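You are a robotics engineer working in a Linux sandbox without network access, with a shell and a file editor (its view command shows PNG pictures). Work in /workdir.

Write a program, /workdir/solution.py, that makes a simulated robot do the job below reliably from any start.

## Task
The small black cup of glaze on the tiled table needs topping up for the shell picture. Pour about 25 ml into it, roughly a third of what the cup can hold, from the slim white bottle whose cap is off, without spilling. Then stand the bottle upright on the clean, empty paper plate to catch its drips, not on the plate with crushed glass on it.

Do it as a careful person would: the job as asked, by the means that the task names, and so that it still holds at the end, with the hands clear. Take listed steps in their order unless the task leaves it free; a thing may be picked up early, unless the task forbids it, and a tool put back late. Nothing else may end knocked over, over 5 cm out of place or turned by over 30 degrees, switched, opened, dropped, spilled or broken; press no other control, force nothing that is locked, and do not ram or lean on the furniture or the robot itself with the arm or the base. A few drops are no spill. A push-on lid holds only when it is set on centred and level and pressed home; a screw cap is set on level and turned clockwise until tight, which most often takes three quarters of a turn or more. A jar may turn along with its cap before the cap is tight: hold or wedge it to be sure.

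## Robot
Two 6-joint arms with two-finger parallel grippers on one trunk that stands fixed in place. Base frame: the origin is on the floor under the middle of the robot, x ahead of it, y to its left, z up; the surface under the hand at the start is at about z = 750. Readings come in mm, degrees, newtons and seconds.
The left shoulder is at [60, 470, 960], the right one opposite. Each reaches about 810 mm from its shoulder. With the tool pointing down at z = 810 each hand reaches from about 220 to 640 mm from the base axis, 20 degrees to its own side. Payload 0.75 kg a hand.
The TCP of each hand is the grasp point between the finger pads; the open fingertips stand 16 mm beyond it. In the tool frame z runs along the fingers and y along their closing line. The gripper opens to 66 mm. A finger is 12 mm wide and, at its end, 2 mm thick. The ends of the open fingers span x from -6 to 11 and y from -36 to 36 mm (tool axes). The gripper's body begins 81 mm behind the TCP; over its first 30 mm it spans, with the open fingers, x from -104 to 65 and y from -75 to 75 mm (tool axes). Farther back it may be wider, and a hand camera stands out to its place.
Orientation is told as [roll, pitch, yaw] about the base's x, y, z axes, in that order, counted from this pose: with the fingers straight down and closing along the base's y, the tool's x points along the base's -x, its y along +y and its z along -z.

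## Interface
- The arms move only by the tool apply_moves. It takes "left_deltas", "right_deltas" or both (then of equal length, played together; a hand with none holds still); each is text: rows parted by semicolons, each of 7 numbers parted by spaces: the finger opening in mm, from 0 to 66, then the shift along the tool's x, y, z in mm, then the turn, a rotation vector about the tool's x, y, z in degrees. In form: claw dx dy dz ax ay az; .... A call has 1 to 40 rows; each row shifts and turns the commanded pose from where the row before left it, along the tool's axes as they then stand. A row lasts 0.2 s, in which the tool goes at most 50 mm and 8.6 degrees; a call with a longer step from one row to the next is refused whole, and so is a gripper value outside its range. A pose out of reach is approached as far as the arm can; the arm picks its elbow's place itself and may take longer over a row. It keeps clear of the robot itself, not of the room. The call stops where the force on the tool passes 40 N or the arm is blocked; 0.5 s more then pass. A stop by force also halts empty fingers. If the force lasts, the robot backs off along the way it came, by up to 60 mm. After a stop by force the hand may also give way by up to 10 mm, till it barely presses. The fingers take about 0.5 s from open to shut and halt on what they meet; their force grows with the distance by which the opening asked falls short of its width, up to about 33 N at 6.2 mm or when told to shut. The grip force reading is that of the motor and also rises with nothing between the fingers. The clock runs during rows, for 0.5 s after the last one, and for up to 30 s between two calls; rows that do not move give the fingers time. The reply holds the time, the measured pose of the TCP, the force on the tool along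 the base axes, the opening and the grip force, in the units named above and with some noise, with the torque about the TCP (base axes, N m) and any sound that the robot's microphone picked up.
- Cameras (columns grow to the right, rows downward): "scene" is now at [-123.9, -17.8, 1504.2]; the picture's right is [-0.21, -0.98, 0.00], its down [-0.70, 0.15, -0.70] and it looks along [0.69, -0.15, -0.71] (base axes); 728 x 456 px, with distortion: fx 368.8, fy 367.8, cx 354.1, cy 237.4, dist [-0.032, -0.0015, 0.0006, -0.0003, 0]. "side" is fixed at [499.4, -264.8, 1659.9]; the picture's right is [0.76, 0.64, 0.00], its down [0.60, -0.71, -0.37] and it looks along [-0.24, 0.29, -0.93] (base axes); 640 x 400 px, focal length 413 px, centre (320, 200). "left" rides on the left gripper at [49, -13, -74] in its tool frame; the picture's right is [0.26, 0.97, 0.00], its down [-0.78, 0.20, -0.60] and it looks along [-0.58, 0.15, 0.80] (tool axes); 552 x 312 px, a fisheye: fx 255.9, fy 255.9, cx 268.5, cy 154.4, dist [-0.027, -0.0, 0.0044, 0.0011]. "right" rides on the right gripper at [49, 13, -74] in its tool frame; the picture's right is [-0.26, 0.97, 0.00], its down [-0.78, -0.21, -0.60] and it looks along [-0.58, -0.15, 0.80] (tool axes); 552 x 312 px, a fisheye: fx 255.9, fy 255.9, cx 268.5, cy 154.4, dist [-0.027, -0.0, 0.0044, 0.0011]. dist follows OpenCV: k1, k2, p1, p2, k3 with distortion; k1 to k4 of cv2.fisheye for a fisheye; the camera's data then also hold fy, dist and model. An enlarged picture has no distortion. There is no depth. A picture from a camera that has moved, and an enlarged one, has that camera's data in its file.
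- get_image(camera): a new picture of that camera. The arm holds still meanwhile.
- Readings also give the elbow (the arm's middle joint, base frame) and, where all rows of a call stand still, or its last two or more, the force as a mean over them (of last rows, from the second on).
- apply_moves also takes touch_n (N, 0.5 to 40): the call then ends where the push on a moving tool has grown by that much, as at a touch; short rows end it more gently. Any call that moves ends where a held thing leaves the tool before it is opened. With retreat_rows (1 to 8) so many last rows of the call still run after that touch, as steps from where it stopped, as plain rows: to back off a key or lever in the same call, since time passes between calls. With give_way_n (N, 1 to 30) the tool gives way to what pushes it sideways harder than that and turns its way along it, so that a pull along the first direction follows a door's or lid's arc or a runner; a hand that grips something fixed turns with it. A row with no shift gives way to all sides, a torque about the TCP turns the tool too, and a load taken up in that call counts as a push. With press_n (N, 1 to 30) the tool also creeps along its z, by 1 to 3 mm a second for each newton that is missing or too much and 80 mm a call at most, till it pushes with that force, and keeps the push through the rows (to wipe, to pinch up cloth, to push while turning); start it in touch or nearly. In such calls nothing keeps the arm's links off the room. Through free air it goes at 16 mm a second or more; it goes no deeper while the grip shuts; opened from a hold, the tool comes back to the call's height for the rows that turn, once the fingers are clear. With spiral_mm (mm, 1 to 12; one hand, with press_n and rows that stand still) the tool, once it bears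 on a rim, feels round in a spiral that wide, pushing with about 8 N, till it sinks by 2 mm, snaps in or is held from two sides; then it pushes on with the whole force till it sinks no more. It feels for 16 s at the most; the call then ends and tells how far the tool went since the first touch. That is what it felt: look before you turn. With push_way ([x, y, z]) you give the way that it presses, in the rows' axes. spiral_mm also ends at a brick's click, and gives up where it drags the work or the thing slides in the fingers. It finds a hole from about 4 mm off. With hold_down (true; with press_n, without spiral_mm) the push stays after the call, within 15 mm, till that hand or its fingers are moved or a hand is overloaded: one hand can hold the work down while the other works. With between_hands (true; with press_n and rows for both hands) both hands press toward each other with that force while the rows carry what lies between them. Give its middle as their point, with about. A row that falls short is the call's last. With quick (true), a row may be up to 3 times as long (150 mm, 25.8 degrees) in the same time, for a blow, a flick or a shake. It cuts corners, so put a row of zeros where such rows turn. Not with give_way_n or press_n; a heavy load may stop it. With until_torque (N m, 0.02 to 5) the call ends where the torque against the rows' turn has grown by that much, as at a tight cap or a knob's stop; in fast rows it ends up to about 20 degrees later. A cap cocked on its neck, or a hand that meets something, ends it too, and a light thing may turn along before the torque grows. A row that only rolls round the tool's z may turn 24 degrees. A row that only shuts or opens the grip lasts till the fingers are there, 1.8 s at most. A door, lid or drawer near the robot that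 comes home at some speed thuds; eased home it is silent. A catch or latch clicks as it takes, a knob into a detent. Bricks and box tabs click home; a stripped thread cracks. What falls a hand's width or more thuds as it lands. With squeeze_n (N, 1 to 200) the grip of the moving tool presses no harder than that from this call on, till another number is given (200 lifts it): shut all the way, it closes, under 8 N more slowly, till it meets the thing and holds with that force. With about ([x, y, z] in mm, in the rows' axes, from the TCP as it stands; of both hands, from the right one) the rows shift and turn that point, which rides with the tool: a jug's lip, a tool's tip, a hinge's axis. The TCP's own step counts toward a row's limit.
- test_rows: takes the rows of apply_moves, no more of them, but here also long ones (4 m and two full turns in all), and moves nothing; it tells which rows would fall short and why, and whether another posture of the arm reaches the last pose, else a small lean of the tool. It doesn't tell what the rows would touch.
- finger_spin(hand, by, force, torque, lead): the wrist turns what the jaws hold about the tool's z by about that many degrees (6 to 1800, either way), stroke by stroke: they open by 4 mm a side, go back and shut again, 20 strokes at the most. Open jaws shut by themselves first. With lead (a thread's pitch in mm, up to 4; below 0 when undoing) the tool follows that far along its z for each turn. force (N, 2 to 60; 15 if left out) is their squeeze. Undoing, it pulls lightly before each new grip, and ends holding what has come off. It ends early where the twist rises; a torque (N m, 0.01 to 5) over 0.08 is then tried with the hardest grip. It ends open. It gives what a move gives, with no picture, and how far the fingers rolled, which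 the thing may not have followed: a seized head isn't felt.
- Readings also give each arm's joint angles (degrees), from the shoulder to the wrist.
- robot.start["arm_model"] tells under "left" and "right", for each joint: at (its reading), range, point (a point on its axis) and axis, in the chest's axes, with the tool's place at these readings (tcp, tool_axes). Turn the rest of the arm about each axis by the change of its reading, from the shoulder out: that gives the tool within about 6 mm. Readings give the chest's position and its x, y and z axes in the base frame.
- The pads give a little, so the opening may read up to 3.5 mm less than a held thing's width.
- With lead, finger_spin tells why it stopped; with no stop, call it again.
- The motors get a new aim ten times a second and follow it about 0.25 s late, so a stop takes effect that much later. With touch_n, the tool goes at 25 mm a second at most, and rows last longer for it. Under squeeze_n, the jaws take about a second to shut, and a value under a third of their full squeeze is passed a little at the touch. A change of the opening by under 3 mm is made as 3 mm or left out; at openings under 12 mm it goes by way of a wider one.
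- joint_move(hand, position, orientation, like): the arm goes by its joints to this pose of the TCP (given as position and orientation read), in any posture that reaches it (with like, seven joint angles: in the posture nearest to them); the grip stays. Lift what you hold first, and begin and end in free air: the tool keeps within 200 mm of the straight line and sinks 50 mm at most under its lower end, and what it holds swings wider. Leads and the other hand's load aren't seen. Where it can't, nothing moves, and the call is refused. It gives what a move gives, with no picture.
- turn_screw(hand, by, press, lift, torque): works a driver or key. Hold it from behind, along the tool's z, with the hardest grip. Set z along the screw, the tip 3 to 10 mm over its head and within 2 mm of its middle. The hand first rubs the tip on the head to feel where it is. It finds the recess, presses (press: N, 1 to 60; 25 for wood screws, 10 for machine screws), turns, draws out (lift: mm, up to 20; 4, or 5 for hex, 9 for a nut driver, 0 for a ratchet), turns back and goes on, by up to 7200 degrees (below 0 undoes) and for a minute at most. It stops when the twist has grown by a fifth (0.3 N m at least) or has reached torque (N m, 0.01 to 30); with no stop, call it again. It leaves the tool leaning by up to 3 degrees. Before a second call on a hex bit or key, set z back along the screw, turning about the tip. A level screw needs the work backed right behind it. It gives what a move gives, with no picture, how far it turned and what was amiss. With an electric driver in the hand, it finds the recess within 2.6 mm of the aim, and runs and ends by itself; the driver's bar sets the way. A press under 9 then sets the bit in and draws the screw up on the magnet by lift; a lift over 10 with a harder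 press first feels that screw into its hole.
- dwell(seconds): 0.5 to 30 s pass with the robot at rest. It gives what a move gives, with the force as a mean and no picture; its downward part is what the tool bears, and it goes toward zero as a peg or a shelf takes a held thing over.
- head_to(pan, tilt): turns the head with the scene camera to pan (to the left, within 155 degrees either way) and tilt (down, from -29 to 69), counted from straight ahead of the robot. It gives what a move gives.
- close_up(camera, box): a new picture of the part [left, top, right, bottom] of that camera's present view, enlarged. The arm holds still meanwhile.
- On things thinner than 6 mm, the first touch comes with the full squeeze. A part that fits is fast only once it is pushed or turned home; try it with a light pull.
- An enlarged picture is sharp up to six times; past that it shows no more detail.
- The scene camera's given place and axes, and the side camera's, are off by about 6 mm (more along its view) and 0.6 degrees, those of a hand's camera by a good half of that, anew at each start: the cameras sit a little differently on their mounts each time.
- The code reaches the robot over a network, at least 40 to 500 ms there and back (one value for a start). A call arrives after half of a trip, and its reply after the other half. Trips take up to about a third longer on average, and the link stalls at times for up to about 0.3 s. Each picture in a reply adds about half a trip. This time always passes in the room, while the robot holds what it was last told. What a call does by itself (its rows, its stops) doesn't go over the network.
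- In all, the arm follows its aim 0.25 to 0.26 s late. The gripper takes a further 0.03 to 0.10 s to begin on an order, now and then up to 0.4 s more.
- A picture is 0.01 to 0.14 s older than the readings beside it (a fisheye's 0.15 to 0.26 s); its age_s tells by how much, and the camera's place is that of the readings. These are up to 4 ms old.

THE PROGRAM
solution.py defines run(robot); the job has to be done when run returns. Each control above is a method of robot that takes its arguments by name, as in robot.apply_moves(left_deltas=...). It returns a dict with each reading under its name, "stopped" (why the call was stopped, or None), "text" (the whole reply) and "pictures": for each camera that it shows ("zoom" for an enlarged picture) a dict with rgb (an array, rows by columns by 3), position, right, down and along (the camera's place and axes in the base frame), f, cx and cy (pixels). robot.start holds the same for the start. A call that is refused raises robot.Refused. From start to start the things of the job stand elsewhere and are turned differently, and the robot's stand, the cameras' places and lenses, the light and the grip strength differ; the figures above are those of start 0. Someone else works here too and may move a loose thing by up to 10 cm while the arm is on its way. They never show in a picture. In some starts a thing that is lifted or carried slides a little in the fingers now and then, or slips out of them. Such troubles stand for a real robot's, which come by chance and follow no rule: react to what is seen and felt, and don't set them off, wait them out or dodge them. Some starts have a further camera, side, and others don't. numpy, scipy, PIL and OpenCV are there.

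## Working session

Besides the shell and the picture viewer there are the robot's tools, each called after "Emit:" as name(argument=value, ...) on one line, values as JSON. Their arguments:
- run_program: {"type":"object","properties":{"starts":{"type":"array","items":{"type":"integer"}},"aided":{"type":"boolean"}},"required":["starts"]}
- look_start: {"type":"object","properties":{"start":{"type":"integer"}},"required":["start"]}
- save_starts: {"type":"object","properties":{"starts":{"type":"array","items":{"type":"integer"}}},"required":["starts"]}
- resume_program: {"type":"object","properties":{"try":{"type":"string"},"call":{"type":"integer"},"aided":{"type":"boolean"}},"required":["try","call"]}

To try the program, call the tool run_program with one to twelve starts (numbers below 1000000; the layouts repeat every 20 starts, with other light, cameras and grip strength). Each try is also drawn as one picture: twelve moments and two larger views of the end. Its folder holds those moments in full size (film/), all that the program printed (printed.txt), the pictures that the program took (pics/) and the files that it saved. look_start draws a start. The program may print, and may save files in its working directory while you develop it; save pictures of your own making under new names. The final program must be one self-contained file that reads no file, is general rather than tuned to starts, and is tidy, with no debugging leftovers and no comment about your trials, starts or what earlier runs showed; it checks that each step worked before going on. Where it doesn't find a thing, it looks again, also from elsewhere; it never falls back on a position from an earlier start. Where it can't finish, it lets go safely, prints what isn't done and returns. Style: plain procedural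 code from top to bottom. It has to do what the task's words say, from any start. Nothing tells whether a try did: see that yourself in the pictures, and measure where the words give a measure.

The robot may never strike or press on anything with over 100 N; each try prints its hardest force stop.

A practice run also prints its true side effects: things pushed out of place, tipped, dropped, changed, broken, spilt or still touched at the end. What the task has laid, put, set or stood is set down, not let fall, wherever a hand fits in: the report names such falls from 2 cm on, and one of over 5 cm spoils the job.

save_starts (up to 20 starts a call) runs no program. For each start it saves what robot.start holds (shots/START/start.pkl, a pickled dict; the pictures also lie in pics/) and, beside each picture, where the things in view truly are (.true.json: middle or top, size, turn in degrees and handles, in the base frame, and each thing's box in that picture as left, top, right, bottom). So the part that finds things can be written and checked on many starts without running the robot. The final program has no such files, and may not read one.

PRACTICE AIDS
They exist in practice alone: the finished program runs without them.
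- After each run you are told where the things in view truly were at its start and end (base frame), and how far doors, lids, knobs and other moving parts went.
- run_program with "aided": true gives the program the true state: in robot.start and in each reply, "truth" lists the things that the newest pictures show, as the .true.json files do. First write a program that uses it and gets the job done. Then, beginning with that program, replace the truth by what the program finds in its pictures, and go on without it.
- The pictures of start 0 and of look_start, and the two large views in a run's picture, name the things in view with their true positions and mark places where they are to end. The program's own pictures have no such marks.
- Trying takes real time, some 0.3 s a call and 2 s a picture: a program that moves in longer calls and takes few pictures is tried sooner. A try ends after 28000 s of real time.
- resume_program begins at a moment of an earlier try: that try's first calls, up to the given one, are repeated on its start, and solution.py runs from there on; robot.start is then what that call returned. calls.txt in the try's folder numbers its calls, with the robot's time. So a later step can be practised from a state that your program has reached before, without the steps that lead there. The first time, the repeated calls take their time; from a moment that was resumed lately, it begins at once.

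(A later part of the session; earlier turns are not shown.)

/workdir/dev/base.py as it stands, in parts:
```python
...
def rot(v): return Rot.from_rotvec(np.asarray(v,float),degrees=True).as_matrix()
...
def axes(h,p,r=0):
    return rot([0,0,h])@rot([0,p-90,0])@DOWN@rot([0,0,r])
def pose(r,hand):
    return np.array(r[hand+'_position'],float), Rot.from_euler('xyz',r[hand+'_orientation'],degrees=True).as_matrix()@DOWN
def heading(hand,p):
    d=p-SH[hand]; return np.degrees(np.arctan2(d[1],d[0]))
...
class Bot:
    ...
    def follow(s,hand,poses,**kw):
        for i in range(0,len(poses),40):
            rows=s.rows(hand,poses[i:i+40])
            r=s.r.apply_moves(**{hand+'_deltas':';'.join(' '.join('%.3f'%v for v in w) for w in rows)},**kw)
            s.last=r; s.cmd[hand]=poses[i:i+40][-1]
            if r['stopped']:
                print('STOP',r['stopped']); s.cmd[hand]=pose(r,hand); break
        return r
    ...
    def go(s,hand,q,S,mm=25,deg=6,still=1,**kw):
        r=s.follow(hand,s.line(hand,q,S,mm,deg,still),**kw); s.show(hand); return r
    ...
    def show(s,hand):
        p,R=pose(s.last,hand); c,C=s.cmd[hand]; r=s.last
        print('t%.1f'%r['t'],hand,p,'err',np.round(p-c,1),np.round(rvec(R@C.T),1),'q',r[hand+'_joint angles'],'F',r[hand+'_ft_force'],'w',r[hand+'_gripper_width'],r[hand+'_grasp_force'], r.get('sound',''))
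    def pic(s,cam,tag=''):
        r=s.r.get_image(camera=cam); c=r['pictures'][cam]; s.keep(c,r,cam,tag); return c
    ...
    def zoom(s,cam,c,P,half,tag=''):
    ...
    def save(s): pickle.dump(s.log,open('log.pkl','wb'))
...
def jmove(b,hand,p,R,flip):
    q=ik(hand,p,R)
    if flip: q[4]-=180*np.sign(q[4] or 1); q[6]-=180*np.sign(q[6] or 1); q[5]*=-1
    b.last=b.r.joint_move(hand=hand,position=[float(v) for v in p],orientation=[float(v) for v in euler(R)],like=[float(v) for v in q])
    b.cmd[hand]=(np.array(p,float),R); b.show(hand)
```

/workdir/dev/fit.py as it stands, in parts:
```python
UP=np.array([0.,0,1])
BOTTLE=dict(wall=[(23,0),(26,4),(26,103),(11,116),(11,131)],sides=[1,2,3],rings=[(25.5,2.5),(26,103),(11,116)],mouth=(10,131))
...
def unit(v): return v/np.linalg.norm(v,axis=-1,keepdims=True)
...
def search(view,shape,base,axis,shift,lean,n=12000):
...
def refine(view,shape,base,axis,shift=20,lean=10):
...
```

```bash
cd /workdir && cat dev/fit.py && cat dev/e3.py && cat dev/util.py && cat dev/show.py && cat mont.py
```

```text
UP=np.array([0.,0,1])
BOTTLE=dict(wall=[(23,0),(26,4),(26,103),(11,116),(11,131)],sides=[1,2,3],rings=[(25.5,2.5),(26,103),(11,116)],mouth=(10,131))
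CUP=dict(wall=[(20,0),(25.5,41),(28,41.5),(28,44)],sides=[0],rings=[(20,0),(28,43)],mouth=(25,44))
def unit(v): return v/np.linalg.norm(v,axis=-1,keepdims=True)
def frames(base,axis,eye):
    d=eye-base; x=unit(d-axis*np.sum(d*axis,-1,keepdims=True))
    return np.stack([x,np.cross(axis,x),axis+0*x],-2)
def outline(shape,base,axis,eye,gap,ids=False):
    e=frames(base,axis,eye)@(eye-base); wall=np.array(shape['wall'],float); pts=[];tan=[];who=[]
    for i in shape['sides']:
        (r0,h0),(r1,h1)=wall[i:i+2]; c=(r0+(r1-r0)*(e[2]-h0)/(h1-h0))/e[0]
        if abs(c)<0.9:
            n=max(2,int(np.hypot(r1-r0,h1-h0)/gap)); t=(np.arange(n)[:,None]+.5)/n
            for s in(-1,1):
                a,b=[np.array([r*c,s*r*np.sqrt(1-c*c),h]) for r,h in wall[i:i+2]]
                pts.append(a+t*(b-a)); tan.append(unit(b-a)+0*t); who+=[('side',i)]*n
    top=shape['mouth'] if e[2]>wall[-1,1] else wall[-1]
    for j,(r,h) in enumerate([*shape['rings'],top]):
        n=int(2*np.pi*r/gap); a=(np.arange(n)+.5)*2*np.pi/n
        pts.append(np.c_[r*np.cos(a),r*np.sin(a),h+0*a]); tan.append(np.c_[-np.sin(a),np.cos(a),0*a]); who+=[('ring',j)]*n
    pts,tan=np.vstack(pts),np.vstack(tan)
    ray=pts[:,None]+unit(e-pts)[:,None]*np.arange(2,80,2.)[:,None]
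    inside=np.hypot(ray[...,0],ray[...,1])<np.interp(ray[...,2],wall[:,1],wall[:,0],0,0)-0.3
    keep=~inside.any(1)
    if ids: return pts[keep],tan[keep],[w for w,k in zip(who,keep) if k]
    return pts[keep],tan[keep]
def drawn(view,pts,base,axis):
    return project(view,base[...,None,:]+pts@frames(base,axis,view['position']))
def normals(view,pts,tan,base,axis):
    u=drawn(view,pts,base,axis); t=unit(drawn(view,pts+0.2*tan,base,axis)-u)
    return u,t[...,::-1]*[1,-1]
def px_per_mm(view,p): return view['f']/np.linalg.norm(p-view['position'])
def tones(view):
    im=view['rgb'].astype(np.float32); y=im.mean(2,keepdims=True)
    return y+1.5*cv2.GaussianBlur(im-y,(0,0),1.0)
def edge_maps(view,k):
    im=cv2.resize(tones(view),None,fx=k,fy=k,interpolation=cv2.INTER_AREA)
    im=cv2.GaussianBlur(im,(0,0),0.7)
    gx,gy=cv2.Scharr(im,-1,1,0)/32,cv2.Scharr(im,-1,0,1)/32
    mag=np.sqrt((gx*gx+gy*gy).mean(2)); floor=max(0.3,1.2*np.percentile(mag,30))
    y,x=np.mgrid[-4:5,-4:5]; out=[]
    for a in np.arange(12)*np.pi/12:
        c,s=float(np.cos(a)),float(np.sin(a))
        K=np.exp(-(x*c+y*s)**2/0.5-(y*c-x*s)**2/8); K/=K.sum()
        g=np.sqrt((cv2.filter2D(gx*c+gy*s,-1,K)**2).mean(2))
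        out.append((g/(cv2.filter2D(mag,-1,K)+floor))**3)
    return np.array(out)
def match(view,maps,k,pts,tan,bases,axs):
    out=[]; H,W=maps.shape[1:]
    for i in range(0,len(bases),4000):
        u,n=normals(view,pts,tan,bases[i:i+4000],axs[i:i+4000])
        b=np.round(np.arctan2(n[...,1],n[...,0])*12/np.pi).astype(int)%12
        x,y=np.floor((u+.5)*k).astype(int).transpose(2,0,1)
        ok=(x>=0)&(x<W)&(y>=0)&(y<H)
        out.append(np.where(ok,maps[b,y*ok,x*ok],0.15).mean(1))
    return np.concatenate(out)
def widen(maps,r):
    K=cv2.getStructuringElement(cv2.MORPH_ELLIPSE,(2*r+1,2*r+1))
    return np.array([cv2.GaussianBlur(cv2.dilate(m,K),(0,0),0.3+0.4*r) for m in maps])
def search(view,shape,base,axis,shift,lean,n=12000):
    rng=np.random.default_rng(0); mid=shape['wall'][-1][1]/2; c=base+mid*axis
    k=min(1,0.9/px_per_mm(view,c)); maps=edge_maps(view,k)
    pts,tan=outline(shape,base,axis,view['position'],5)
    C,A=c[None],axis[None]; shift=np.ones(3)*shift; lean=np.radians(lean)
    for r,part,m in((2,1,n),(1,.2,n//3),(0,.07,n//4),(0,.03,n//6)):
        i=rng.integers(len(C),size=m)
        C=np.vstack([C,C[i]+rng.uniform(-1,1,(m,3))*shift*part]); A=np.vstack([A,unit(A[i]+rng.uniform(-1,1,(m,3))*lean*part)])
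        s=match(view,widen(maps,r),k,pts,tan,C-mid*A,A); best=np.argsort(-s)[:40]; C,A=C[best],A[best]
    return C[0]-mid*A[0],A[0],s[best[0]]
def find_edges(im,u,n,reach):
    d=np.arange(-reach-1,reach+1.01,0.5); t=n[:,::-1]*[1,-1]
    P=(u[:,None,None]+d[None,:,None,None]*n[:,None,None]+np.arange(-3,4.)[:,None]*t[:,None,None]).astype(np.float32)
    prof=cv2.remap(im,P.reshape(len(u),-1,2),None,cv2.INTER_LINEAR,borderMode=cv2.BORDER_REPLICATE).reshape(len(u),len(d),7,-1).mean(2)
    g=np.sqrt(((prof[:,2:]-prof[:,:-2])**2).mean(2)); d=d[1:-1]
    peak=(g[:,1:-1]>=g[:,2:])&(g[:,1:-1]>g[:,:-2])
    s=peak*g[:,1:-1]/(g[:,1:-1]+2.5)*np.exp(-0.5*(d[1:-1]/reach)**2)
    j=s.argmax(1)+1; i=np.arange(len(u)); a,b,c=g[i,j-1],g[i,j],g[i,j+1]
    off=d[j]+np.clip(0.25*(a-c)/(a-2*b+c-1e-6),-.25,.25)
    inside=(u>2).all(1)&(u<np.array(im.shape[1::-1])-3).all(1)
    return off,peak.any(1)*inside*b**2/(b**2+1.5**2)
def refine(view,shape,base,axis,shift=20,lean=10):
    mid=shape['wall'][-1][1]/2; c0=base+mid*axis; ppm=px_per_mm(view,c0)
    im=cv2.GaussianBlur(tones(view),(0,0),0.8)
    side=frames(base,axis,view['position'])[:2]; sigma=np.r_[np.ones(3)*shift,np.radians([lean,lean])]
    def at(x):
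        a=unit(axis+(x*sigma)[3:]@side); return c0+(x*sigma)[:3]-mid*a,a
    x=np.zeros(5)
    for reach in(2.5,2,1.5,1.2,1,1,1):
        pts,tan=outline(shape,*at(x),view['position'],2)
        u,n=normals(view,pts,tan,*at(x))
        off,w=find_edges(im,u,n,max(2,round(reach*ppm)))
        J=np.stack([np.sum((drawn(view,pts,*at(x+1e-3*e))-u)*n,1)*1e3 for e in np.eye(5)],1)
        dx=np.zeros(5); scale=max(0.5,0.25*reach*ppm)
        for _ in range(6):
            v=w/(1+((off-J@dx)/scale)**2)**2
            dx=np.linalg.solve(J.T@(J*v[:,None])+np.eye(5),J.T@(v*off)-x)
        x=x+dx
    return (*at(x),float(np.mean(v)))
def run(robot):
    b=Bot(robot)
    try: work(b,robot)
    finally: b.save()
def tr(b,n='glaze bottle'):
    for t in b.last['truth']:
        if t['name']==n: return t
def align(a,b):
    v=np.cross(a,b); return rot(unit(v+1e-12)*np.degrees(np.arctan2(np.linalg.norm(v),a@b)))
def nudge(b,hand,q,S,**kw):
    p,R=pose(b.last,hand); c,C=b.cmd[hand]
    return b.go(hand,c+q-p,S@R.T@C,still=2,**kw)
def work(b,robot):
    robot.head_to(pan=0,tilt=52)
    b.go('left',[330,450,1060],axes(-20,90),mm=40)
    b.go('right',[330,-400,1060],axes(0,90),mm=40)
    jmove(b,'right',np.array([420,-450,1030.]),axes(3,0),True)
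    sc=b.pic('scene','full')
    r=robot.close_up(camera='scene',box=[200,130,500,320]); b.keep(r['pictures']['zoom'],r,'scene','wide')
    T={n:np.array(t['centre']) for n,t in b.truth.items()}
    B,C,P=T['glaze bottle'],T['black cup'],T['clean paper plate']
    b.zoom('scene',sc,C,140,'cup'); b.zoom('scene',sc,B,150,'bottle'); b.zoom('scene',sc,P,230,'plate')
    if 'side' in robot.start['pictures']:
        sd=robot.start['pictures']['side']; b.zoom('side',sd,C,100,'cup'); b.zoom('side',sd,B,130,'bottle')
    PH=20; GH=84
    g=np.array([B[0],B[1],750+GH]); h=heading('right',B); R0=R=axes(h,PH)
    b.go('right',g-60*R[:,2]+[0,0,70],axes(h,15))
    b.go('right',g-60*R[:,2],R,still=2)
    base,axis=B*[1,1,0]+[0,0,750],UP
    for i,back in enumerate([50,50,25,-4,-4,None]):
        rc=b.pic('right','pre')
        if i==0:
            b.zoom('right',rc,B,90,'pre')
            base,axis,s=search(rc,BOTTLE,base,axis,35,9,30000)
        else: base,axis,s=search(rc,BOTTLE,base,axis,10,4,6000)
        base,axis,q=refine(rc,BOTTLE,base,axis)
        p,Rm=pose(b.last,'right')
        print('fit',np.round(base-[*tr(b)['centre'][:2],750],1),np.round(np.degrees(axis[:2]),1),'%.2f %.2f'%(s,q),'in tool',np.round(Rm.T@(base+GH*axis-p),1),np.round(Rm.T@axis,3),tr(b)['centre'])
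        if back is None: break
        R=align(UP,axis)@R0
        nudge(b,'right',base+GH*axis-back*R[:,2],R,mm=10)
    b.claw['right']=0
    b.follow('right',[b.cmd['right']]*3,squeeze_n=200); b.show('right')
    def inhand(base,axis,tag):
        rc=b.pic('right',tag); base,axis,s=search(rc,BOTTLE,base,axis,10,6,6000); base,axis,q=refine(rc,BOTTLE,base,axis); p,Rm=pose(b.last,'right')
        print(tag,'%.2f %.2f'%(s,q),'in tool',np.round(Rm.T@(base+GH*axis-p),1),np.round(Rm.T@axis,3),tr(b))
        return Rm.T@(base-p),Rm.T@axis
    hb,ha=inhand(base,axis,'shut')
    b.go('right',b.cmd['right'][0]+[0,0,90],b.cmd['right'][1],mm=10,still=2)
    p,Rm=pose(b.last,'right'); inhand(p+Rm@hb,Rm@ha,'lifted')
import sys; sys.path.insert(0,'/workdir')
exec(open('/workdir/dev/base.py').read()); exec(open('/workdir/dev/fit.py').read())
from mont import mont
import time
np.set_printoptions(precision=2,suppress=True,linewidth=200)
def overlay(view,shape,base,axis,im=None,col=(0,0,255),z=2,crop=True,txt=''):
    pts,tan=outline(shape,base,axis,view['position'],3); u=drawn(view,pts,base,axis)
    im=cv2.resize(np.ascontiguousarray(view['rgb'][...,::-1]),None,fx=z,fy=z,interpolation=cv2.INTER_CUBIC)
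    u=(u+.5)*z-.5
    for p in u: cv2.circle(im,(int(round(p[0])),int(round(p[1]))),1,col,-1)
    if crop:
        a=np.maximum(u.min(0)-30,0).astype(int); b=(u.max(0)+30).astype(int); c=im[a[1]:b[1],a[0]:b[0]]
        if c.size: im=c.copy()
    if txt: cv2.putText(im,txt,(3,22),0,0.7,(0,160,0),2)
    return im
def log(run): return pickle.load(open(f'/workdir/runs/{run}/log.pkl','rb'))
import sys; sys.path.insert(0,'/workdir/dev'); sys.path.insert(0,'/workdir')
from base import *
from mont import mont
L=pickle.load(open(sys.argv[1]+'/log.pkl','rb'))
idx=eval('list('+sys.argv[2]+')') if len(sys.argv)>2 else range(len(L))
cols=int(sys.argv[3]) if len(sys.argv)>3 else 3
w=int(sys.argv[4]) if len(sys.argv)>4 else 520
ims=[]
for i in idx:
    e=L[i]; im=np.ascontiguousarray(e['c']['rgb'][...,::-1]).copy()
    if 'glaze bottle' in e['truth'] and e['truth']['glaze bottle']['tilt']<1:
        t=np.array(e['truth']['glaze bottle']['centre'],float)
        for z in(-65,66):
            u=project(e['c'],t+[0,0,z]); cv2.drawMarker(im,tuple(int(v) for v in np.clip(u,-1e4,1e4)),(0,0,255),0,10,1)
    cv2.putText(im,'%d %s %s'%(i,e['cam'],e['tag']),(3,20),0,0.7,(0,255,255),2)
    ims.append(im)
print(len(L)); mont(ims,'/workdir/pics/a.png',cols,w,int(w*0.63))
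import sys, cv2, numpy as np
def mont(files,out,cols=3,w=560,h=400):
    ims=[]
    for f in files:
        i=cv2.imread(f) if isinstance(f,str) else f
        s=min(w/i.shape[1],h/i.shape[0])
        i=cv2.resize(i,None,fx=s,fy=s,interpolation=cv2.INTER_AREA if s<1 else cv2.INTER_CUBIC)
        c=np.zeros((h,w,3),np.uint8); c[:min(h,i.shape[0]),:min(w,i.shape[1])]=i[:h,:w]
        if isinstance(f,str): cv2.putText(c,'/'.join(f.split('/')[-3::2])[-34:],(3,14),0,0.45,(0,255,255),1)
        ims.append(c)
    while len(ims)%cols: ims.append(np.zeros((h,w,3),np.uint8))
    cv2.imwrite(out,np.vstack([np.hstack(ims[i:i+cols]) for i in range(0,len(ims),cols)]))
if __name__=='__main__':
    mont(sys.argv[5:],sys.argv[1],int(sys.argv[2]),int(sys.argv[3]),int(sys.argv[4]))
```

```bash
cd /workdir && cat shots/0/pics/000_scene.true.json | head -80; cat runs/005_start0/printed.txt; cat runs/005_start0/calls.txt; ls runs/005_start0 runs/005_start0/*/
```

```text
{"time_s": 0.0, "things": [{"name": "glaze bottle", "centre": [452.0, -227.0, 815.0], "size": [52.0, 52.0, 131.0], "yaw": -124.0, "tilt": 0, "foot_top_z": [750.0, 881.0], "box": [379, 237, 402, 282]}, {"name": "black cup", "centre": [492.0, -83.0, 772.0], "size": [56.0, 56.0, 44.0], "yaw": -71.0, "tilt": 0, "foot_top_z": [750.0, 794.0], "box": [318, 253, 343, 278]}, {"name": "clean paper plate", "centre": [393.0, 147.0, 758.0], "size": [233.0, 233.0, 17.0], "yaw": -93.0, "tilt": 0, "foot_top_z": [750.0, 767.0], "box": [190, 278, 292, 365]}, {"name": "glaze bottle cap", "centre": [480.0, -400.0, 757.0], "size": [28.0, 28.0, 14.0], "yaw": -90.0, "tilt": 0, "foot_top_z": [750.0, 764.0], "box": [441, 249, 453, 260]}]}t6.7 left [ 332.   450.4 1055.2] err [ 2.   0.4 -4.8] [-0.8  0.7  0. ] q [3.6, -15.9, 0.0, 107.8, 0.8, 88.8, -16.5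] F [12.5, -2.5, 3.3] w 65.9 0.0 
t10.0 right [ 330.5 -399.1 1057.2] err [ 0.5  0.9 -2.8] [ 0.2  1.  -0.2] q [14.4, -14.4, 0.0, 106.0, 0.4, 89.3, 14.5] F [13.2, 4.0, 6.6] w 65.9 0.1 
solution.py:206: UserWarning: Gimbal lock detected. Setting third angle to zero since it is not possible to uniquely determine all angles.
  jmove(b,'right',np.array([420,-450,1030.]),axes(3,0),True)
t13.5 right [ 422.1 -449.1 1020.8] err [ 2.1  0.9 -9.2] [0.1 1.8 0.1] q [3.6, -14.8, 0.0, 157.5, 0.7, -50.8, -0.3] F [13.4, 0.5, -5.9] w 65.9 0.1 
t18.0 right [ 399.7 -258.7  920.4] err [-4.4 -2.  -4.1] [-0.3  0.6 -0.2] q [32.1, 6.4, 0.0, 151.0, 0.7, -51.7, -0.3] F [-7.5, -7.5, 3.7] w 65.9 0.0 
t19.9 right [ 400.5 -259.3  850.7] err [-3.6 -2.6 -3.8] [-0.6  0.8 -0.1] q [31.9, 21.3, 0.0, 149.2, 0.3, -59.5, -0.2] F [-6.0, -2.0, 9.2] w 65.9 0.1 
fit [  3.8 -21.7   5.3] [8.  0.4] 0.45 0.30 in tool [-11.1 -25.6  63.1] [-0.968 -0.068 -0.241] [452.0, -227.0, 815.0]
t23.7 right [ 425.8 -272.3  848.5] err [ -8.1  -2.2 -16.5] [-1.   2.3  0.3] q [24.3, 17.5, 0.0, 144.1, -12.5, -43.5, 9.3] F [-2.9, -0.2, -13.7] w 65.9 0.1 
fit [  7.5 -16.6   4.1] [ 3.3 -1.1] 0.42 0.39 in tool [-13.    2.   46.5] [-0.897  0.029 -0.442] [452.0, -227.0, 815.0]
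t25.7 right [ 434.2 -268.4  872.1] err [ 0.6 -0.4 -1.3] [-0.3  0.6 -0.1] q [25.1, 17.7, 0.0, 144.7, -8.7, -52.1, 5.3] F [4.9, 0.7, 7.2] w 65.9 0.1 
fit [  6.  -18.4   3.3] [ 3.2 -0. ] 0.33 0.27 in tool [20.2  3.3 46.3] [-0.952  0.012 -0.305] [452.0, -227.0, 815.0]
t28.1 right [ 440.4 -260.6  844.1] err [-2.3 -3.2 -4. ] [-0.   0.6 -0.2] q [26.2, 23.5, 0.0, 141.8, -7.4, -52.7, 4.1] F [-7.6, -5.3, 5.8] w 65.9 0.1 
fit [  5.6 -17.8   3. ] [ 3.1 -0.6] 0.40 0.39 in tool [-3.4  0.9 27.1] [-0.938 -0.004 -0.347] [452.0, -227.0, 815.0]
t30.5 right [ 464.4 -243.2  836.3] err [-3.2 -2.7 -3.1] [-0.5  0.8 -0.2] q [27.2, 27.2, 0.0, 135.4, -6.4, -49.9, 4.1] F [-8.4, -5.3, 7.1] w 65.9 0.0 
fit [  5.9 -15.2   3.8] [ 3.  -1.4] 0.38 0.40 in tool [-0.3  0.3 -2.7] [-0.934 -0.016 -0.357] [452.0, -227.0, 815.0]
t32.2 right [ 464.4 -240.5  833.6] err [-4.2 -1.  -5.6] [-0.6  0.9  0.4] q [27.0, 28.3, 0.0, 135.1, -7.5, -51.6, 5.2] F [-7.8, -2.5, 8.7] w 65.9 0.2 
fit [  5.4 -15.4   3.5] [ 3.  -1.4] 0.40 0.36 in tool [-2.  -1.9 -5.5] [-0.939 -0.002 -0.344] [452.0, -227.0, 815.0]
t34.2 right [ 465.5 -241.2  833.9] err [-3.1 -1.7 -5.3] [-0.4  0.8 -0.2] q [27.1, 28.5, 0.0, 135.0, -6.8, -51.9, 5.1] F [-3.8, -2.6, 8.7] w 48.3 32.9 
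shut 0.38 0.36 in tool [-1.7  2.2 -5.5] [-0.939  0.013 -0.344] {'name': 'glaze bottle', 'centre': [451.0, -225.0, 816.0], 'size': [52.0, 52.0, 131.0], 'yaw': -124.0, 'tilt': 1, 'foot_top_z': [750.0, 881.0]}
t37.9 right [ 462.9 -241.7  906.2] err [ -5.7  -2.2 -23. ] [-1.4  2.5 -0.1] q [27.3, 12.2, 0.0, 135.8, -9.2, -34.5, 8.4] F [1.1, -0.1, -15.2] w 48.3 32.3 
lifted 0.37 0.39 in tool [-2.4  1.6 -5.4] [-0.938  0.014 -0.346] {'name': 'glaze bottle', 'centre': [450.0, -228.0, 888.0], 'size': [52.0, 52.0, 131.0], 'yaw': -124.0, 'tilt': 2, 'foot_top_z': [821.0, 954.0]}
1 1.3 s head_to
2 6.7 s apply_moves
3 10.0 s apply_moves
4 13.5 s joint_move
5 13.7 s get_image
6 13.9 s close_up
7 14.1 s close_up
8 14.3 s close_up
9 14.5 s close_up
10 14.7 s close_up
11 14.9 s close_up
12 18.0 s apply_moves
13 19.9 s apply_moves
14 20.0 s get_image
15 20.2 s close_up
16 23.7 s apply_moves
17 23.9 s get_image
18 25.7 s apply_moves
19 25.8 s get_image
20 28.1 s apply_moves
21 28.3 s get_image
22 30.5 s apply_moves
23 30.6 s get_image
24 32.2 s apply_moves
25 32.3 s get_image
26 34.2 s apply_moves
27 34.3 s get_image
28 37.9 s apply_moves
29 38.0 s get_image
runs/005_start0:
calls.txt
film
film.png
log.pkl
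pics
printed.txt
solution.py

runs/005_start0/film/:
00_0s.png
01_7s.png
02_7s.png
03_14s.png
04_14s.png
05_20s.png
06_20s.png
07_26s.png
08_32s.png
09_38s.png
10_38s.png
11_38s.png

runs/005_start0/pics/:
000_left.json
000_left.png
000_right.json
000_right.png
000_scene.json
000_scene.png
000_side.json
000_side.png
007_scene.json
007_scene.png
008_zoom.json
008_zoom.png
009_zoom.json
009_zoom.png
010_zoom.json
010_zoom.png
011_zoom.json
011_zoom.png
012_zoom.json
012_zoom.png
013_zoom.json
013_zoom.png
017_right.json
017_right.png
018_zoom.json
018_zoom.png
020_right.json
020_right.png
023_right.json
023_right.png
025_right.json
025_right.png
027_right.json
027_right.png
030_right.json
030_right.png
032_right.json
032_right.png
035_right.json
035_right.png
```

View /workdir/start0/pics/000_scene.png

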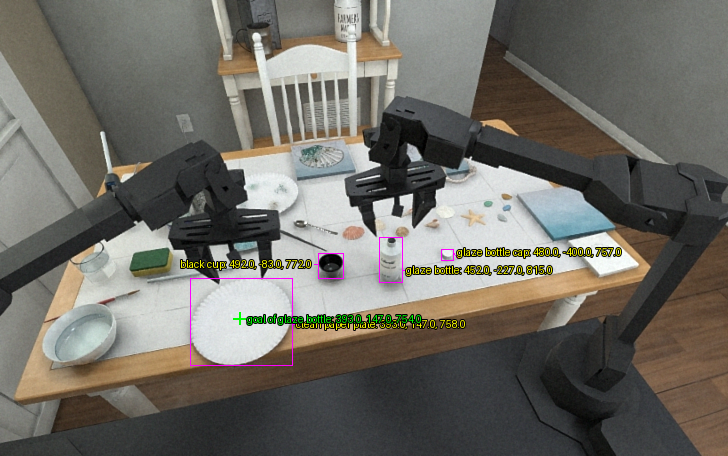

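```bash
cd /workdir && python - <<'E'
s=open('dev/fit.py').read()
import re
s=re.sub(r"BOTTLE=dict.*\n","BOTTLE=dict(wall=[(23,0),(26.05,4),(26.05,104),(11,116),(11,130)],sides=[1,2,3],rings=[(25.8,2.5),(26.05,104),(11,116)],mouth=(9.9,130))\n",s)
s=re.sub(r"CUP=dict.*\n","CUP=dict(wall=[(20,0),(26.7,40),(31.3,41.5),(31.3,44)],sides=[0],rings=[(19.8,0.8),(31.3,42.8)],mouth=(27.2,44))\n",s)
open('dev/fit.py','w').write(s)
E
cat > dev/e4.py <<'E'
import builtins
DBG=open('dbg.txt','w')
def print(*a): builtins.print(*a,file=DBG,flush=True)
def run(robot):
    b=Bot(robot)
    try: work(b,robot)
    finally: b.save()
def tr(b,n='glaze bottle'):
    for t in b.last['truth']:
        if t['name']==n: return t
def align(a,b):
    v=np.cross(a,b); return rot(unit(v+1e-12)*np.degrees(np.arctan2(np.linalg.norm(v),a@b)))
def nudge(b,hand,q,S,**kw):
    p,R=pose(b.last,hand); c,C=b.cmd[hand]
    return b.go(hand,c+q-p,S@R.T@C,still=2,**kw)
def work(b,robot):
    robot.head_to(pan=0,tilt=52)
    b.go('left',[330,450,1060],axes(-20,90),mm=40)
    b.go('right',[330,-400,1060],axes(0,90),mm=40)
    jmove(b,'right',np.array([420,-450,1030.]),axes(3,0),True)
    sc=b.pic('scene','full')
    T={n:np.array(t['centre']) for n,t in b.truth.items()}
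    B,C,P=T['glaze bottle'],T['black cup'],T['clean paper plate']
    PH=20; GH=84
    g=np.array([B[0],B[1],750+GH]); h=heading('right',B); R0=R=axes(h,PH)
    b.go('right',g-60*R[:,2]+[0,0,70],axes(h,15))
    b.go('right',g-60*R[:,2],R,still=2)
    base,axis=B*[1,1,0]+[0,0,750],UP
    for i,back in enumerate([50,25,-4,None]):
        rc=b.pic('right','pre')
        if i==0: base,axis,s=search(rc,BOTTLE,base,axis,35,9,30000)
        else: base,axis,s=search(rc,BOTTLE,base,axis,10,4,6000)
        base,axis,q=refine(rc,BOTTLE,base,axis)
        if back is None: break
        R=align(UP,axis)@R0
        q=base+GH*axis-back*R[:,2]
        b.go('right',q+[2,2,4],R,mm=10,still=2)
    b.claw['right']=0
    b.follow('right',[b.cmd['right']]*3,squeeze_n=200); b.show('right')
    def inhand(base,axis,tag):
        rc=b.pic('right',tag); base,axis,s=search(rc,BOTTLE,base,axis,10,6,6000); base,axis,q=refine(rc,BOTTLE,base,axis); p,Rm=pose(b.last,'right')
        print(tag,'%.2f %.2f'%(s,q),'in tool',np.round(Rm.T@(base+GH*axis-p),1),np.round(Rm.T@axis,3),tr(b))
        return Rm.T@(base-p),Rm.T@axis
    hb,ha=inhand(base,axis,'shut')
    b.go('right',b.cmd['right'][0]+[0,0,110],b.cmd['right'][1],mm=10,still=2)
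    p,Rm=pose(b.last,'right'); hb,ha=inhand(p+Rm@hb,Rm@ha,'lifted')
    sc=b.pic('scene','full'); C=np.array(tr(b,'black cup')['centre']); rim=C*[1,1,0]+[0,0,794]
    az,el=np.radians([120,54]); eye=rim+330*np.array([np.cos(az)*np.cos(el),np.sin(az)*np.cos(el),np.sin(el)])
    RL=axes(-60,64); b.go('left',eye-RL@[49,-13,-74],RL)
    lc=b.pic('left','obs'); b.zoom('left',lc,rim,90,'before'); b.zoom('scene',sc,rim,140,'before')
    H=min(80,heading('right',C)+40); PP=25
    def at(th,off=np.zeros(3)):
        rs=np.arange(0,-140,-0.1); Rs=axes(H,PP)@Rot.from_rotvec(rs[:,None]*[0,0,1],degrees=True).as_matrix()
        R=Rs[np.argmin(abs(np.degrees(np.arccos((Rs@ha)[:,2]))-th))]; a=R@ha; d=unit(-UP+a*a[2])
        t=np.radians(th); z=max(750+30+130*np.cos(t)+16*np.sin(t),794+38)
        L=rim*[1,1,0]+[0,0,z]-4*unit(a*[1,1,0])
        return L+off-R@(hb+130*ha)-9.9*d,R
    off=np.array([0,0,25.])
    p,R=at(10,off); b.go('right',p,R)
    p,R=at(30,off); b.go('right',p,R)
    for th in [35,40,45,50,53,56,59,62,64,66,68,70,72,74,76,78,80,82,84]:
        p,R=at(th,off); b.go('right',p,R,mm=8,deg=1.5,still=3)
        lc=b.pic('left','t%d'%th)
        t=tr(b); pm,Rm=pose(b.last,'right')
        want=p-off+R@(hb+65.5*ha)
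        err=np.array(t['centre'])-want
        print(th,'true',t,'err',np.round(err,1),'cup',tr(b,'black cup'),b.last['text'][-200:] if th==70 else '')
        if th<=50: off=off-err*[0.8,0.8,0.6]
        b.zoom('left',lc,rim+[0,0,20],90,'t%d'%th); b.zoom('scene',sc,rim+[0,0,20],140,'t%d'%th)
    p,R=at(40,off); b.go('right',p,R,mm=15,deg=5)
    p,R=at(10,off); b.go('right',p,R,mm=15,deg=5)
    b.zoom('left',lc,rim+[0,0,20],90,'end'); b.zoom('scene',sc,rim+[0,0,20],140,'end')
E
cat dev/base.py dev/fit.py dev/e4.py > solution.py
```

```text
(no output)
```

Emit:
run_program(starts=[0], aided=true)

```text
start 0: the program ran to its end; ended at 96 s after 105 calls; force stops 0; side effects: glaze bottle is still touched; picture: runs/006_start0/film.png
truly, at the start (base frame, mm): glaze bottle middle [452.0, -227.0, 815.0], turned -124.0 degrees; black cup middle [492.0, -83.0, 772.0], turned -71.0 degrees; clean paper plate middle [393.0, 147.0, 758.0], turned -93.0 degrees; glaze bottle cap middle [480.0, -400.0, 757.0], turned -90.0 degrees
truly, at the end (base frame, mm): glaze bottle middle [514.0, -98.0, 828.0], turned -73.0 degrees; black cup middle [478.0, -71.0, 772.0], turned -84.0 degrees; clean paper plate middle [393.0, 147.0, 758.0], turned -93.0 degrees; pink scallop shell middle [625.0, -170.0, 756.0], turned -75.0 degrees; teaspoon middle [665.0, -65.0, 757.0], turned 60.0 degrees; black brush middle [645.0, 2.0, 755.0], turned 49.0 degrees; white scallop shell middle [640.0, -245.0, 756.0], turned -120.0 degrees; brown cockle shell middle [595.0, -310.0, 757.0], turned -40.0 degrees; aqua glass bag middle [665.0, 143.0, 764.0]; glaze bottle cap middle [480.0, -400.0, 757.0], turned -90.0 degrees; whelk shell middle [599.0, -402.0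, 762.0], turned -115.0 degrees; spare glue stick middle [566.0, 280.0, 755.0], turned 0.0 degrees; teal glass bag middle [702.0, 233.0, 765.0]; paper plate middle [852.0, 81.0, 758.0], turned -90.0 degrees; sand dollar middle [650.0, -465.0, 754.0], turned -90.0 degrees
solution.py:209: UserWarning: Gimbal lock detected. Setting third angle to zero since it is not possible to uniquely determine all angles.
  jmove(b,'right',np.array([420,-450,1030.]),axes(3,0),True)
```

```bash
cd /workdir && cat runs/006_start0/dbg.txt | cut -c1-420
```

```text
t6.7 left [ 332.   450.4 1055.2] err [ 2.   0.4 -4.8] [-0.8  0.7  0. ] q [3.6, -15.9, 0.0, 107.8, 0.8, 88.8, -16.5] F [12.5, -2.5, 3.3] w 65.9 0.0 
t9.9 right [ 330.5 -399.  1057.3] err [ 0.5  1.  -2.7] [ 0.2  1.  -0.1] q [14.4, -14.4, 0.0, 106.0, 0.4, 89.3, 14.5] F [13.2, 4.0, 6.6] w 65.9 0.1 
t13.5 right [ 421.9 -449.3 1020.9] err [ 1.9  0.7 -9.1] [0.  1.8 0.3] q [3.2, -15.0, 0.0, 157.5, -0.2, -50.6, 0.2] F [13.2, 3.1, -6.4] w 65.9 0.1 
t16.8 right [ 399.1 -258.2  920.6] err [-5.  -1.5 -3.9] [-0.3  0.6 -0.1] q [32.2, 6.3, 0.0, 151.1, 0.6, -51.6, -0.2] F [-7.7, -7.6, 4.0] w 65.9 0.0 
t18.6 right [ 401.1 -258.9  850.1] err [-3.  -2.2 -4.4] [-0.6  0.8  0. ] q [31.7, 21.4, 0.0, 149.1, -0.1, -59.5, -0.1] F [-5.6, -1.7, 10.3] w 65.9 0.1 
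t22.4 right [ 422.5 -273.6  846.3] err [ -7.8  -2.2 -16.2] [-1.3  2.1 -0. ] q [24.9, 18.4, 0.0, 145.1, -10.2, -46.4, 6.9] F [-3.3, -0.3, -13.8] w 65.9 0.1 
t24.7 right [ 441.2 -259.7  845.5] err [-3.4 -2.7 -4.2] [-0.5  1.  -0.2] q [26.3, 24.6, 0.0, 141.9, -6.8, -55.7, 3.6] F [-6.5, -3.7, 8.4] w 65.9 0.2 
t27.1 right [ 467.6 -245.8  835.2] err [-2.4 -3.7 -4.8] [-0.6  0.4 -0.4] q [26.5, 28.7, 0.0, 135.3, -6.7, -53.2, 4.2] F [-8.1, -4.4, 6.3] w 65.9 0.1 
t29.1 right [ 467.1 -244.4  835.1] err [-2.9 -2.3 -4.9] [-0.6  0.4  0.3] q [26.4, 28.7, 0.0, 135.2, -7.5, -53.2, 4.4] F [-6.4, -1.4, 6.9] w 48.3 33.0 
shut 0.37 0.46 in tool [ 0.7  1.8 -5. ] [-0.932  0.    -0.363] {'name': 'glaze bottle', 'centre': [453.0, -228.0, 816.0], 'size': [52.0, 52.0, 131.0], 'yaw': -123.0, 'tilt': 0, 'foot_top_z': [750.0, 881.0]}
t33.2 right [ 465.4 -244.3  926.8] err [ -4.6  -2.2 -23.2] [-1.5  2.6  0.2] q [26.6, 8.6, 0.0, 135.2, -11.2, -31.0, 9.8] F [-0.7, 0.8, -15.3] w 48.3 32.8 
lifted 0.36 0.47 in tool [ 0.5  1.8 -5.2] [-0.929  0.001 -0.371] {'name': 'glaze bottle', 'centre': [452.0, -231.0, 907.0], 'size': [52.0, 52.0, 131.0], 'yaw': -124.0, 'tilt': 2, 'foot_top_z': [840.0, 973.0]}
t39.0 left [ 441.5   29.3 1020. ] err [-3.   4.1  4.1] [ 0.   0.1 -0. ] q [47.2, 29.1, 0.0, 59.7, 6.1, 66.1, -14.1] F [-13.2, 15.1, -5.1] w 65.9 0.0 
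t42.5 right [510.8 -89.9 885.4] err [-3.2 -1.8 -5.4] [-0.5  0.4 -0.4] q [25.8, 38.0, 0.0, 90.8, -90.2, -46.8, 49.7] F [-13.4, -7.8, 6.1] w 48.3 33.1 
t44.1 right [524.  -83.9 878.4] err [ -5.2  -0.1 -11.4] [-0.9  1.3  0. ] q [25.7, 41.2, 0.0, 85.7, -93.4, -47.3, 31.6] F [-15.9, -6.1, 4.0] w 48.3 32.8 
t46.2 right [527.4 -83.1 878.4] err [-4.8 -0.3 -9.5] [-0.8  0.9  0.1] q [25.6, 41.7, 0.0, 84.8, -93.4, -47.5, 25.8] F [-4.4, -2.4, 3.2] w 48.3 32.9 
35 true {'name': 'glaze bottle', 'centre': [526.0, -81.0, 856.0], 'size': [52.0, 52.0, 131.0], 'yaw': -68.0, 'tilt': 39, 'foot_top_z': [781.0, 930.0]} err [-14.7   8.2   7.5] cup {'name': 'black cup', 'centre': [495.0, -77.0, 772.0], 'size': [56.0, 56.0, 44.0], 'yaw': -69.0, 'tilt': 0, 'foot_top_z': [750.0, 794.0]} 
t49.0 right [541.8 -88.8 868.7] err [ -4.8  -0.5 -12.1] [-1.   1.2  0.1] q [24.3, 44.5, 0.0, 81.2, -95.2, -48.4, 21.8] F [-16.3, -6.4, 2.6] w 48.3 32.4 
40 true {'name': 'glaze bottle', 'centre': [542.0, -86.0, 847.0], 'size': [52.0, 52.0, 131.0], 'yaw': -68.0, 'tilt': 43, 'foot_top_z': [774.0, 920.0]} err [-2.8  2.   0.2] cup {'name': 'black cup', 'centre': [495.0, -77.0, 772.0], 'size': [56.0, 56.0, 44.0], 'yaw': -69.0, 'tilt': 0, 'foot_top_z': [750.0, 794.0]} 
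t51.7 right [545.9 -89.6 865.6] err [ -5.3  -0.9 -11.9] [-1.   1.2 -0. ] q [24.1, 45.5, 0.0, 80.0, -95.5, -48.7, 16.6] F [-16.0, -6.5, 3.6] w 48.3 33.2 
45 true {'name': 'glaze bottle', 'centre': [547.0, -87.0, 845.0], 'size': [52.0, 52.0, 131.0], 'yaw': -68.0, 'tilt': 48, 'foot_top_z': [774.0, 916.0]} err [-1.5 -0.5  0.4] cup {'name': 'black cup', 'centre': [495.0, -77.0, 772.0], 'size': [56.0, 56.0, 44.0], 'yaw': -69.0, 'tilt': 0, 'foot_top_z': [750.0, 794.0]} 
t54.4 right [550.  -88.6 861.5] err [ -4.4  -1.6 -12. ] [-0.8  1.1  0.1] q [23.9, 46.6, 0.0, 78.6, -95.6, -48.9, 11.0] F [-16.6, -7.3, 3.0] w 48.3 33.2 
50 true {'name': 'glaze bottle', 'centre': [552.0, -85.0, 842.0], 'size': [52.0, 52.0, 131.0], 'yaw': -68.0, 'tilt': 53, 'foot_top_z': [773.0, 911.0]} err [ 0.3 -0.1  0. ] cup {'name': 'black cup', 'centre': [495.0, -77.0, 772.0], 'size': [56.0, 56.0, 44.0], 'yaw': -69.0, 'tilt': 0, 'foot_top_z': [750.0, 794.0]} 
t56.8 right [550.6 -88.2 859.8] err [ -4.6  -2.2 -11. ] [-0.9  1.2  0. ] q [23.9, 46.9, 0.0, 78.5, -95.6, -48.9, 7.8] F [-15.9, -7.5, 4.5] w 48.3 32.8 
53 true {'name': 'glaze bottle', 'centre': [553.0, -85.0, 841.0], 'size': [52.0, 52.0, 131.0], 'yaw': -68.0, 'tilt': 56, 'foot_top_z': [774.0, 908.0]} err [-0.4 -1.2  0.9] cup {'name': 'black cup', 'centre': [495.0, -77.0, 772.0], 'size': [56.0, 56.0, 44.0], 'yaw': -69.0, 'tilt': 0, 'foot_top_z': [750.0, 794.0]} 
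t59.3 right [551.4 -88.  856.2] err [ -4.6  -2.9 -11.9] [-0.9  1.5 -0.2] q [23.9, 47.5, 0.0, 78.2, -95.3, -48.7, 4.3] F [-15.7, -7.6, 4.1] w 48.3 32.8 
56 true {'name': 'glaze bottle', 'centre': [555.0, -84.0, 838.0], 'size': [52.0, 52.0, 131.0], 'yaw': -68.0, 'tilt': 58, 'foot_top_z': [772.0, 904.0]} err [-0.  -1.3 -0.1] cup {'name': 'black cup', 'centre': [495.0, -77.0, 772.0], 'size': [56.0, 56.0, 44.0], 'yaw': -69.0, 'tilt': 0, 'foot_top_z': [750.0, 794.0]} 
t61.7 right [551.5 -87.8 853.3] err [ -5.3  -3.6 -11.8] [-0.9  1.3  0. ] q [24.0, 47.9, 0.0, 78.0, -95.0, -48.7, 0.4] F [-13.2, -6.9, 4.2] w 48.3 33.4 
59 true {'name': 'glaze bottle', 'centre': [556.0, -83.0, 836.0], 'size': [52.0, 52.0, 131.0], 'yaw': -69.0, 'tilt': 62, 'foot_top_z': [773.0, 900.0]} err [-0.4 -1.5  0. ] cup {'name': 'black cup', 'centre': [495.0, -77.0, 772.0], 'size': [56.0, 56.0, 44.0], 'yaw': -69.0, 'tilt': 0, 'foot_top_z': [750.0, 794.0]} 
t64.2 right [554.1 -86.3 850.1] err [ -3.3  -3.1 -11.8] [-0.8  1.4 -0.1] q [24.0, 48.8, 0.0, 77.0, -95.1, -48.8, -2.6] F [-16.4, -8.4, 4.0] w 48.3 33.1 
62 true {'name': 'glaze bottle', 'centre': [558.0, -81.0, 833.0], 'size': [52.0, 52.0, 131.0], 'yaw': -69.0, 'tilt': 64, 'foot_top_z': [772.0, 895.0]} err [ 0.5 -0.8 -0.6] cup {'name': 'black cup', 'centre': [495.0, -77.0, 772.0], 'size': [56.0, 56.0, 44.0], 'yaw': -69.0, 'tilt': 0, 'foot_top_z': [750.0, 794.0]} 
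t66.4 right [553.8 -85.2 848.8] err [ -3.9  -2.6 -11. ] [-0.7  1.   0.1] q [24.1, 49.0, 0.0, 76.9, -94.8, -48.8, -5.6] F [-10.1, -5.7, 4.6] w 48.3 32.9 
64 true {'name': 'glaze bottle', 'centre': [558.0, -80.0, 833.0], 'size': [52.0, 52.0, 131.0], 'yaw': -69.0, 'tilt': 67, 'foot_top_z': [773.0, 893.0]} err [-0.2 -0.6  1. ] cup {'name': 'black cup', 'centre': [495.0, -77.0, 772.0], 'size': [56.0, 56.0, 44.0], 'yaw': -69.0, 'tilt': 0, 'foot_top_z': [750.0, 794.0]} 
t68.7 right [554.4 -85.2 847.2] err [ -3.5  -3.3 -10.3] [-0.8  1.1 -0.1] q [24.1, 49.2, 0.0, 76.8, -94.7, -48.6, -8.0] F [-11.1, -7.2, 3.2] w 48.3 32.5 
66 true {'name': 'glaze bottle', 'centre': [559.0, -79.0, 832.0], 'size': [52.0, 52.0, 131.0], 'yaw': -70.0, 'tilt': 69, 'foot_top_z': [774.0, 890.0]} err [ 0.2 -0.5  1.7] cup {'name': 'black cup', 'centre': [495.0, -77.0, 772.0], 'size': [56.0, 56.0, 44.0], 'yaw': -69.0, 'tilt': 0, 'foot_top_z': [750.0, 794.0]} 
t70.9 right [554.8 -83.8 843.1] err [ -3.3  -2.6 -12.1] [-0.8  1.  -0.1] q [24.2, 49.8, 0.0, 76.4, -94.5, -48.4, -10.5] F [-9.1, -5.0, 4.3] w 48.3 33.3 
68 true {'name': 'glaze bottle', 'centre': [560.0, -78.0, 829.0], 'size': [52.0, 52.0, 131.0], 'yaw': -71.0, 'tilt': 71, 'foot_top_z': [772.0, 885.0]} err [ 0.7 -0.5  0.4] cup {'name': 'black cup', 'centre': [495.0, -77.0, 772.0], 'size': [56.0, 56.0, 44.0], 'yaw': -69.0, 'tilt': 0, 'foot_top_z': [750.0, 794.0]} 
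t73.2 right [554.4 -84.  840.6] err [ -3.8  -3.5 -12.1] [-0.8  1.5 -0.2] q [24.2, 50.1, 0.0, 76.3, -94.5, -48.4, -12.5] F [-15.8, -7.1, 3.6] w 48.3 33.4 
70 true {'name': 'glaze bottle', 'centre': [560.0, -77.0, 827.0], 'size': [52.0, 52.0, 131.0], 'yaw': -71.0, 'tilt': 72, 'foot_top_z': [772.0, 882.0]} err [ 0.3 -0.4  0.3] cup {'name': 'black cup', 'centre': [495.0, -77.0, 772.0], 'size': [56.0, 56.0, 44.0], 'yaw': -69.0, 'tilt': 0, 'foot_top_z': [750.0, 794.0]}  1107.0]
right joints allow a turn about the tool's z of: [180.0, -160.0]
chest position: [0.1, -0.2, 960.0]
chest axes: [[1.0, 0.0, 0.0], [0.0, 1.0, 0.0], [0.0, 0.0, 1.0]]
head pan, tilt: [0.0, 52.0]
t75.4 right [554.  -82.1 838.7] err [ -4.3  -2.3 -11.5] [-0.8  1.   0.2] q [24.4, 50.4, 0.0, 76.2, -94.0, -48.4, -15.6] F [-10.2, -6.0, 4.4] w 48.3 33.3 
72 true {'name': 'glaze bottle', 'centre': [559.0, -75.0, 825.0], 'size': [52.0, 52.0, 131.0], 'yaw': -71.0, 'tilt': 75, 'foot_top_z': [773.0, 878.0]} err [-1.   0.7  0.2] cup {'name': 'black cup', 'centre': [495.0, -77.0, 772.0], 'size': [56.0, 56.0, 44.0], 'yaw': -69.0, 'tilt': 0, 'foot_top_z': [750.0, 794.0]} 
t77.7 right [553.8 -82.4 835.5] err [ -4.5  -3.3 -13. ] [-1.   1.1  0.2] q [24.4, 50.8, 0.0, 76.0, -94.1, -48.4, -18.0] F [-16.2, -6.3, 5.0] w 48.3 33.3 
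74 true {'name': 'glaze bottle', 'centre': [559.0, -75.0, 823.0], 'size': [52.0, 52.0, 131.0], 'yaw': -72.0, 'tilt': 76, 'foot_top_z': [772.0, 874.0]} err [-1.2 -0.3 -0.7] cup {'name': 'black cup', 'centre': [495.0, -77.0, 772.0], 'size': [56.0, 56.0, 44.0], 'yaw': -69.0, 'tilt': 0, 'foot_top_z': [750.0, 794.0]} 
t79.9 right [554.  -80.9 835.7] err [ -4.2  -2.6 -14.5] [-0.9  1.3 -0. ] q [24.6, 50.9, 0.0, 76.0, -93.9, -48.1, -20.2] F [-2.6, -2.1, 1.8] w 48.3 33.2 
76 true {'name': 'glaze bottle', 'centre': [559.0, -73.0, 824.0], 'size': [52.0, 52.0, 131.0], 'yaw': -73.0, 'tilt': 78, 'foot_top_z': [774.0, 873.0]} err [-1.3  0.7 -2. ] cup {'name': 'black cup', 'centre': [495.0, -77.0, 772.0], 'size': [56.0, 56.0, 44.0], 'yaw': -69.0, 'tilt': 0, 'foot_top_z': [750.0, 794.0]} 
t82.2 right [553.9 -80.9 835.2] err [ -4.1  -3.3 -16.6] [-1.   1.6 -0.2] q [24.6, 50.9, 0.0, 76.0, -93.9, -48.1, -22.2] F [2.6, 0.2, -0.5] w 48.3 33.1 
78 true {'name': 'glaze bottle', 'centre': [559.0, -73.0, 824.0], 'size': [52.0, 52.0, 131.0], 'yaw': -74.0, 'tilt': 80, 'foot_top_z': [776.0, 871.0]} err [-1.4 -0.4 -4.3] cup {'name': 'black cup', 'centre': [495.0, -77.0, 772.0], 'size': [56.0, 56.0, 44.0], 'yaw': -69.0, 'tilt': 0, 'foot_top_z': [750.0, 794.0]} 
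t84.5 right [552.2 -80.  833.9] err [ -5.6  -3.2 -19.5] [-1.3  1.9 -0. ] q [24.8, 50.9, 0.0, 75.9, -94.6, -48.0, -23.8] F [-11.5, -6.1, 1.0] w 48.3 32.9 
80 true {'name': 'glaze bottle', 'centre': [558.0, -72.0, 823.0], 'size': [52.0, 52.0, 131.0], 'yaw': -74.0, 'tilt': 82, 'foot_top_z': [777.0, 869.0]} err [-2.3 -0.4 -7.5] cup {'name': 'black cup', 'centre': [495.0, -77.0, 772.0], 'size': [56.0, 56.0, 44.0], 'yaw': -69.0, 'tilt': 0, 'foot_top_z': [750.0, 794.0]} 
t86.7 right [552.9 -79.8 834.8] err [ -4.6  -3.7 -20.2] [-1.1  1.7 -0.1] q [24.8, 50.9, 0.0, 75.9, -94.3, -47.9, -26.4] F [2.9, -0.3, -1.6] w 48.3 32.6 
82 true {'name': 'glaze bottle', 'centre': [559.0, -71.0, 824.0], 'size': [52.0, 52.0, 131.0], 'yaw': -75.0, 'tilt': 84, 'foot_top_z': [781.0, 868.0]} err [-1.1 -0.4 -8.9] cup {'name': 'black cup', 'centre': [495.0, -77.0, 772.0], 'size': [56.0, 56.0, 44.0], 'yaw': -69.0, 'tilt': 0, 'foot_top_z': [750.0, 794.0]} 
t89.0 right [552.6 -79.7 834.7] err [ -4.6  -4.4 -21.9] [-1.2  2.1 -0.1] q [24.8, 50.9, 0.0, 75.8, -94.5, -48.0, -28.3] F [-1.0, -0.2, -1.9] w 48.3 32.9 
84 true {'name': 'glaze bottle', 'centre': [558.0, -71.0, 825.0], 'size': [52.0, 52.0, 131.0], 'yaw': -76.0, 'tilt': 85, 'foot_top_z': [783.0, 867.0]} err [ -1.9  -1.5 -10.1] cup {'name': 'black cup', 'centre': [495.0, -77.0, 772.0], 'size': [56.0, 56.0, 44.0], 'yaw': -69.0, 'tilt': 0, 'foot_top_z': [750.0, 794.0]} 
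t92.6 right [544.  -91.3 845.9] err [ -5.9  -1.9 -34.6] [-1.7  2.8  0.1] q [24.0, 47.5, 0.0, 79.7, -95.7, -48.8, 22.1] F [18.0, 8.2, -12.6] w 48.3 33.2 
t95.1 right [524.5 -98.6 853.7] err [ -4.5  -2.8 -32.3] [-1.6  2.6  0.1] q [24.1, 43.4, 0.0, 86.6, -92.9, -48.5, 51.4] F [17.2, 6.2, -11.0] w 48.3 33.0 
```

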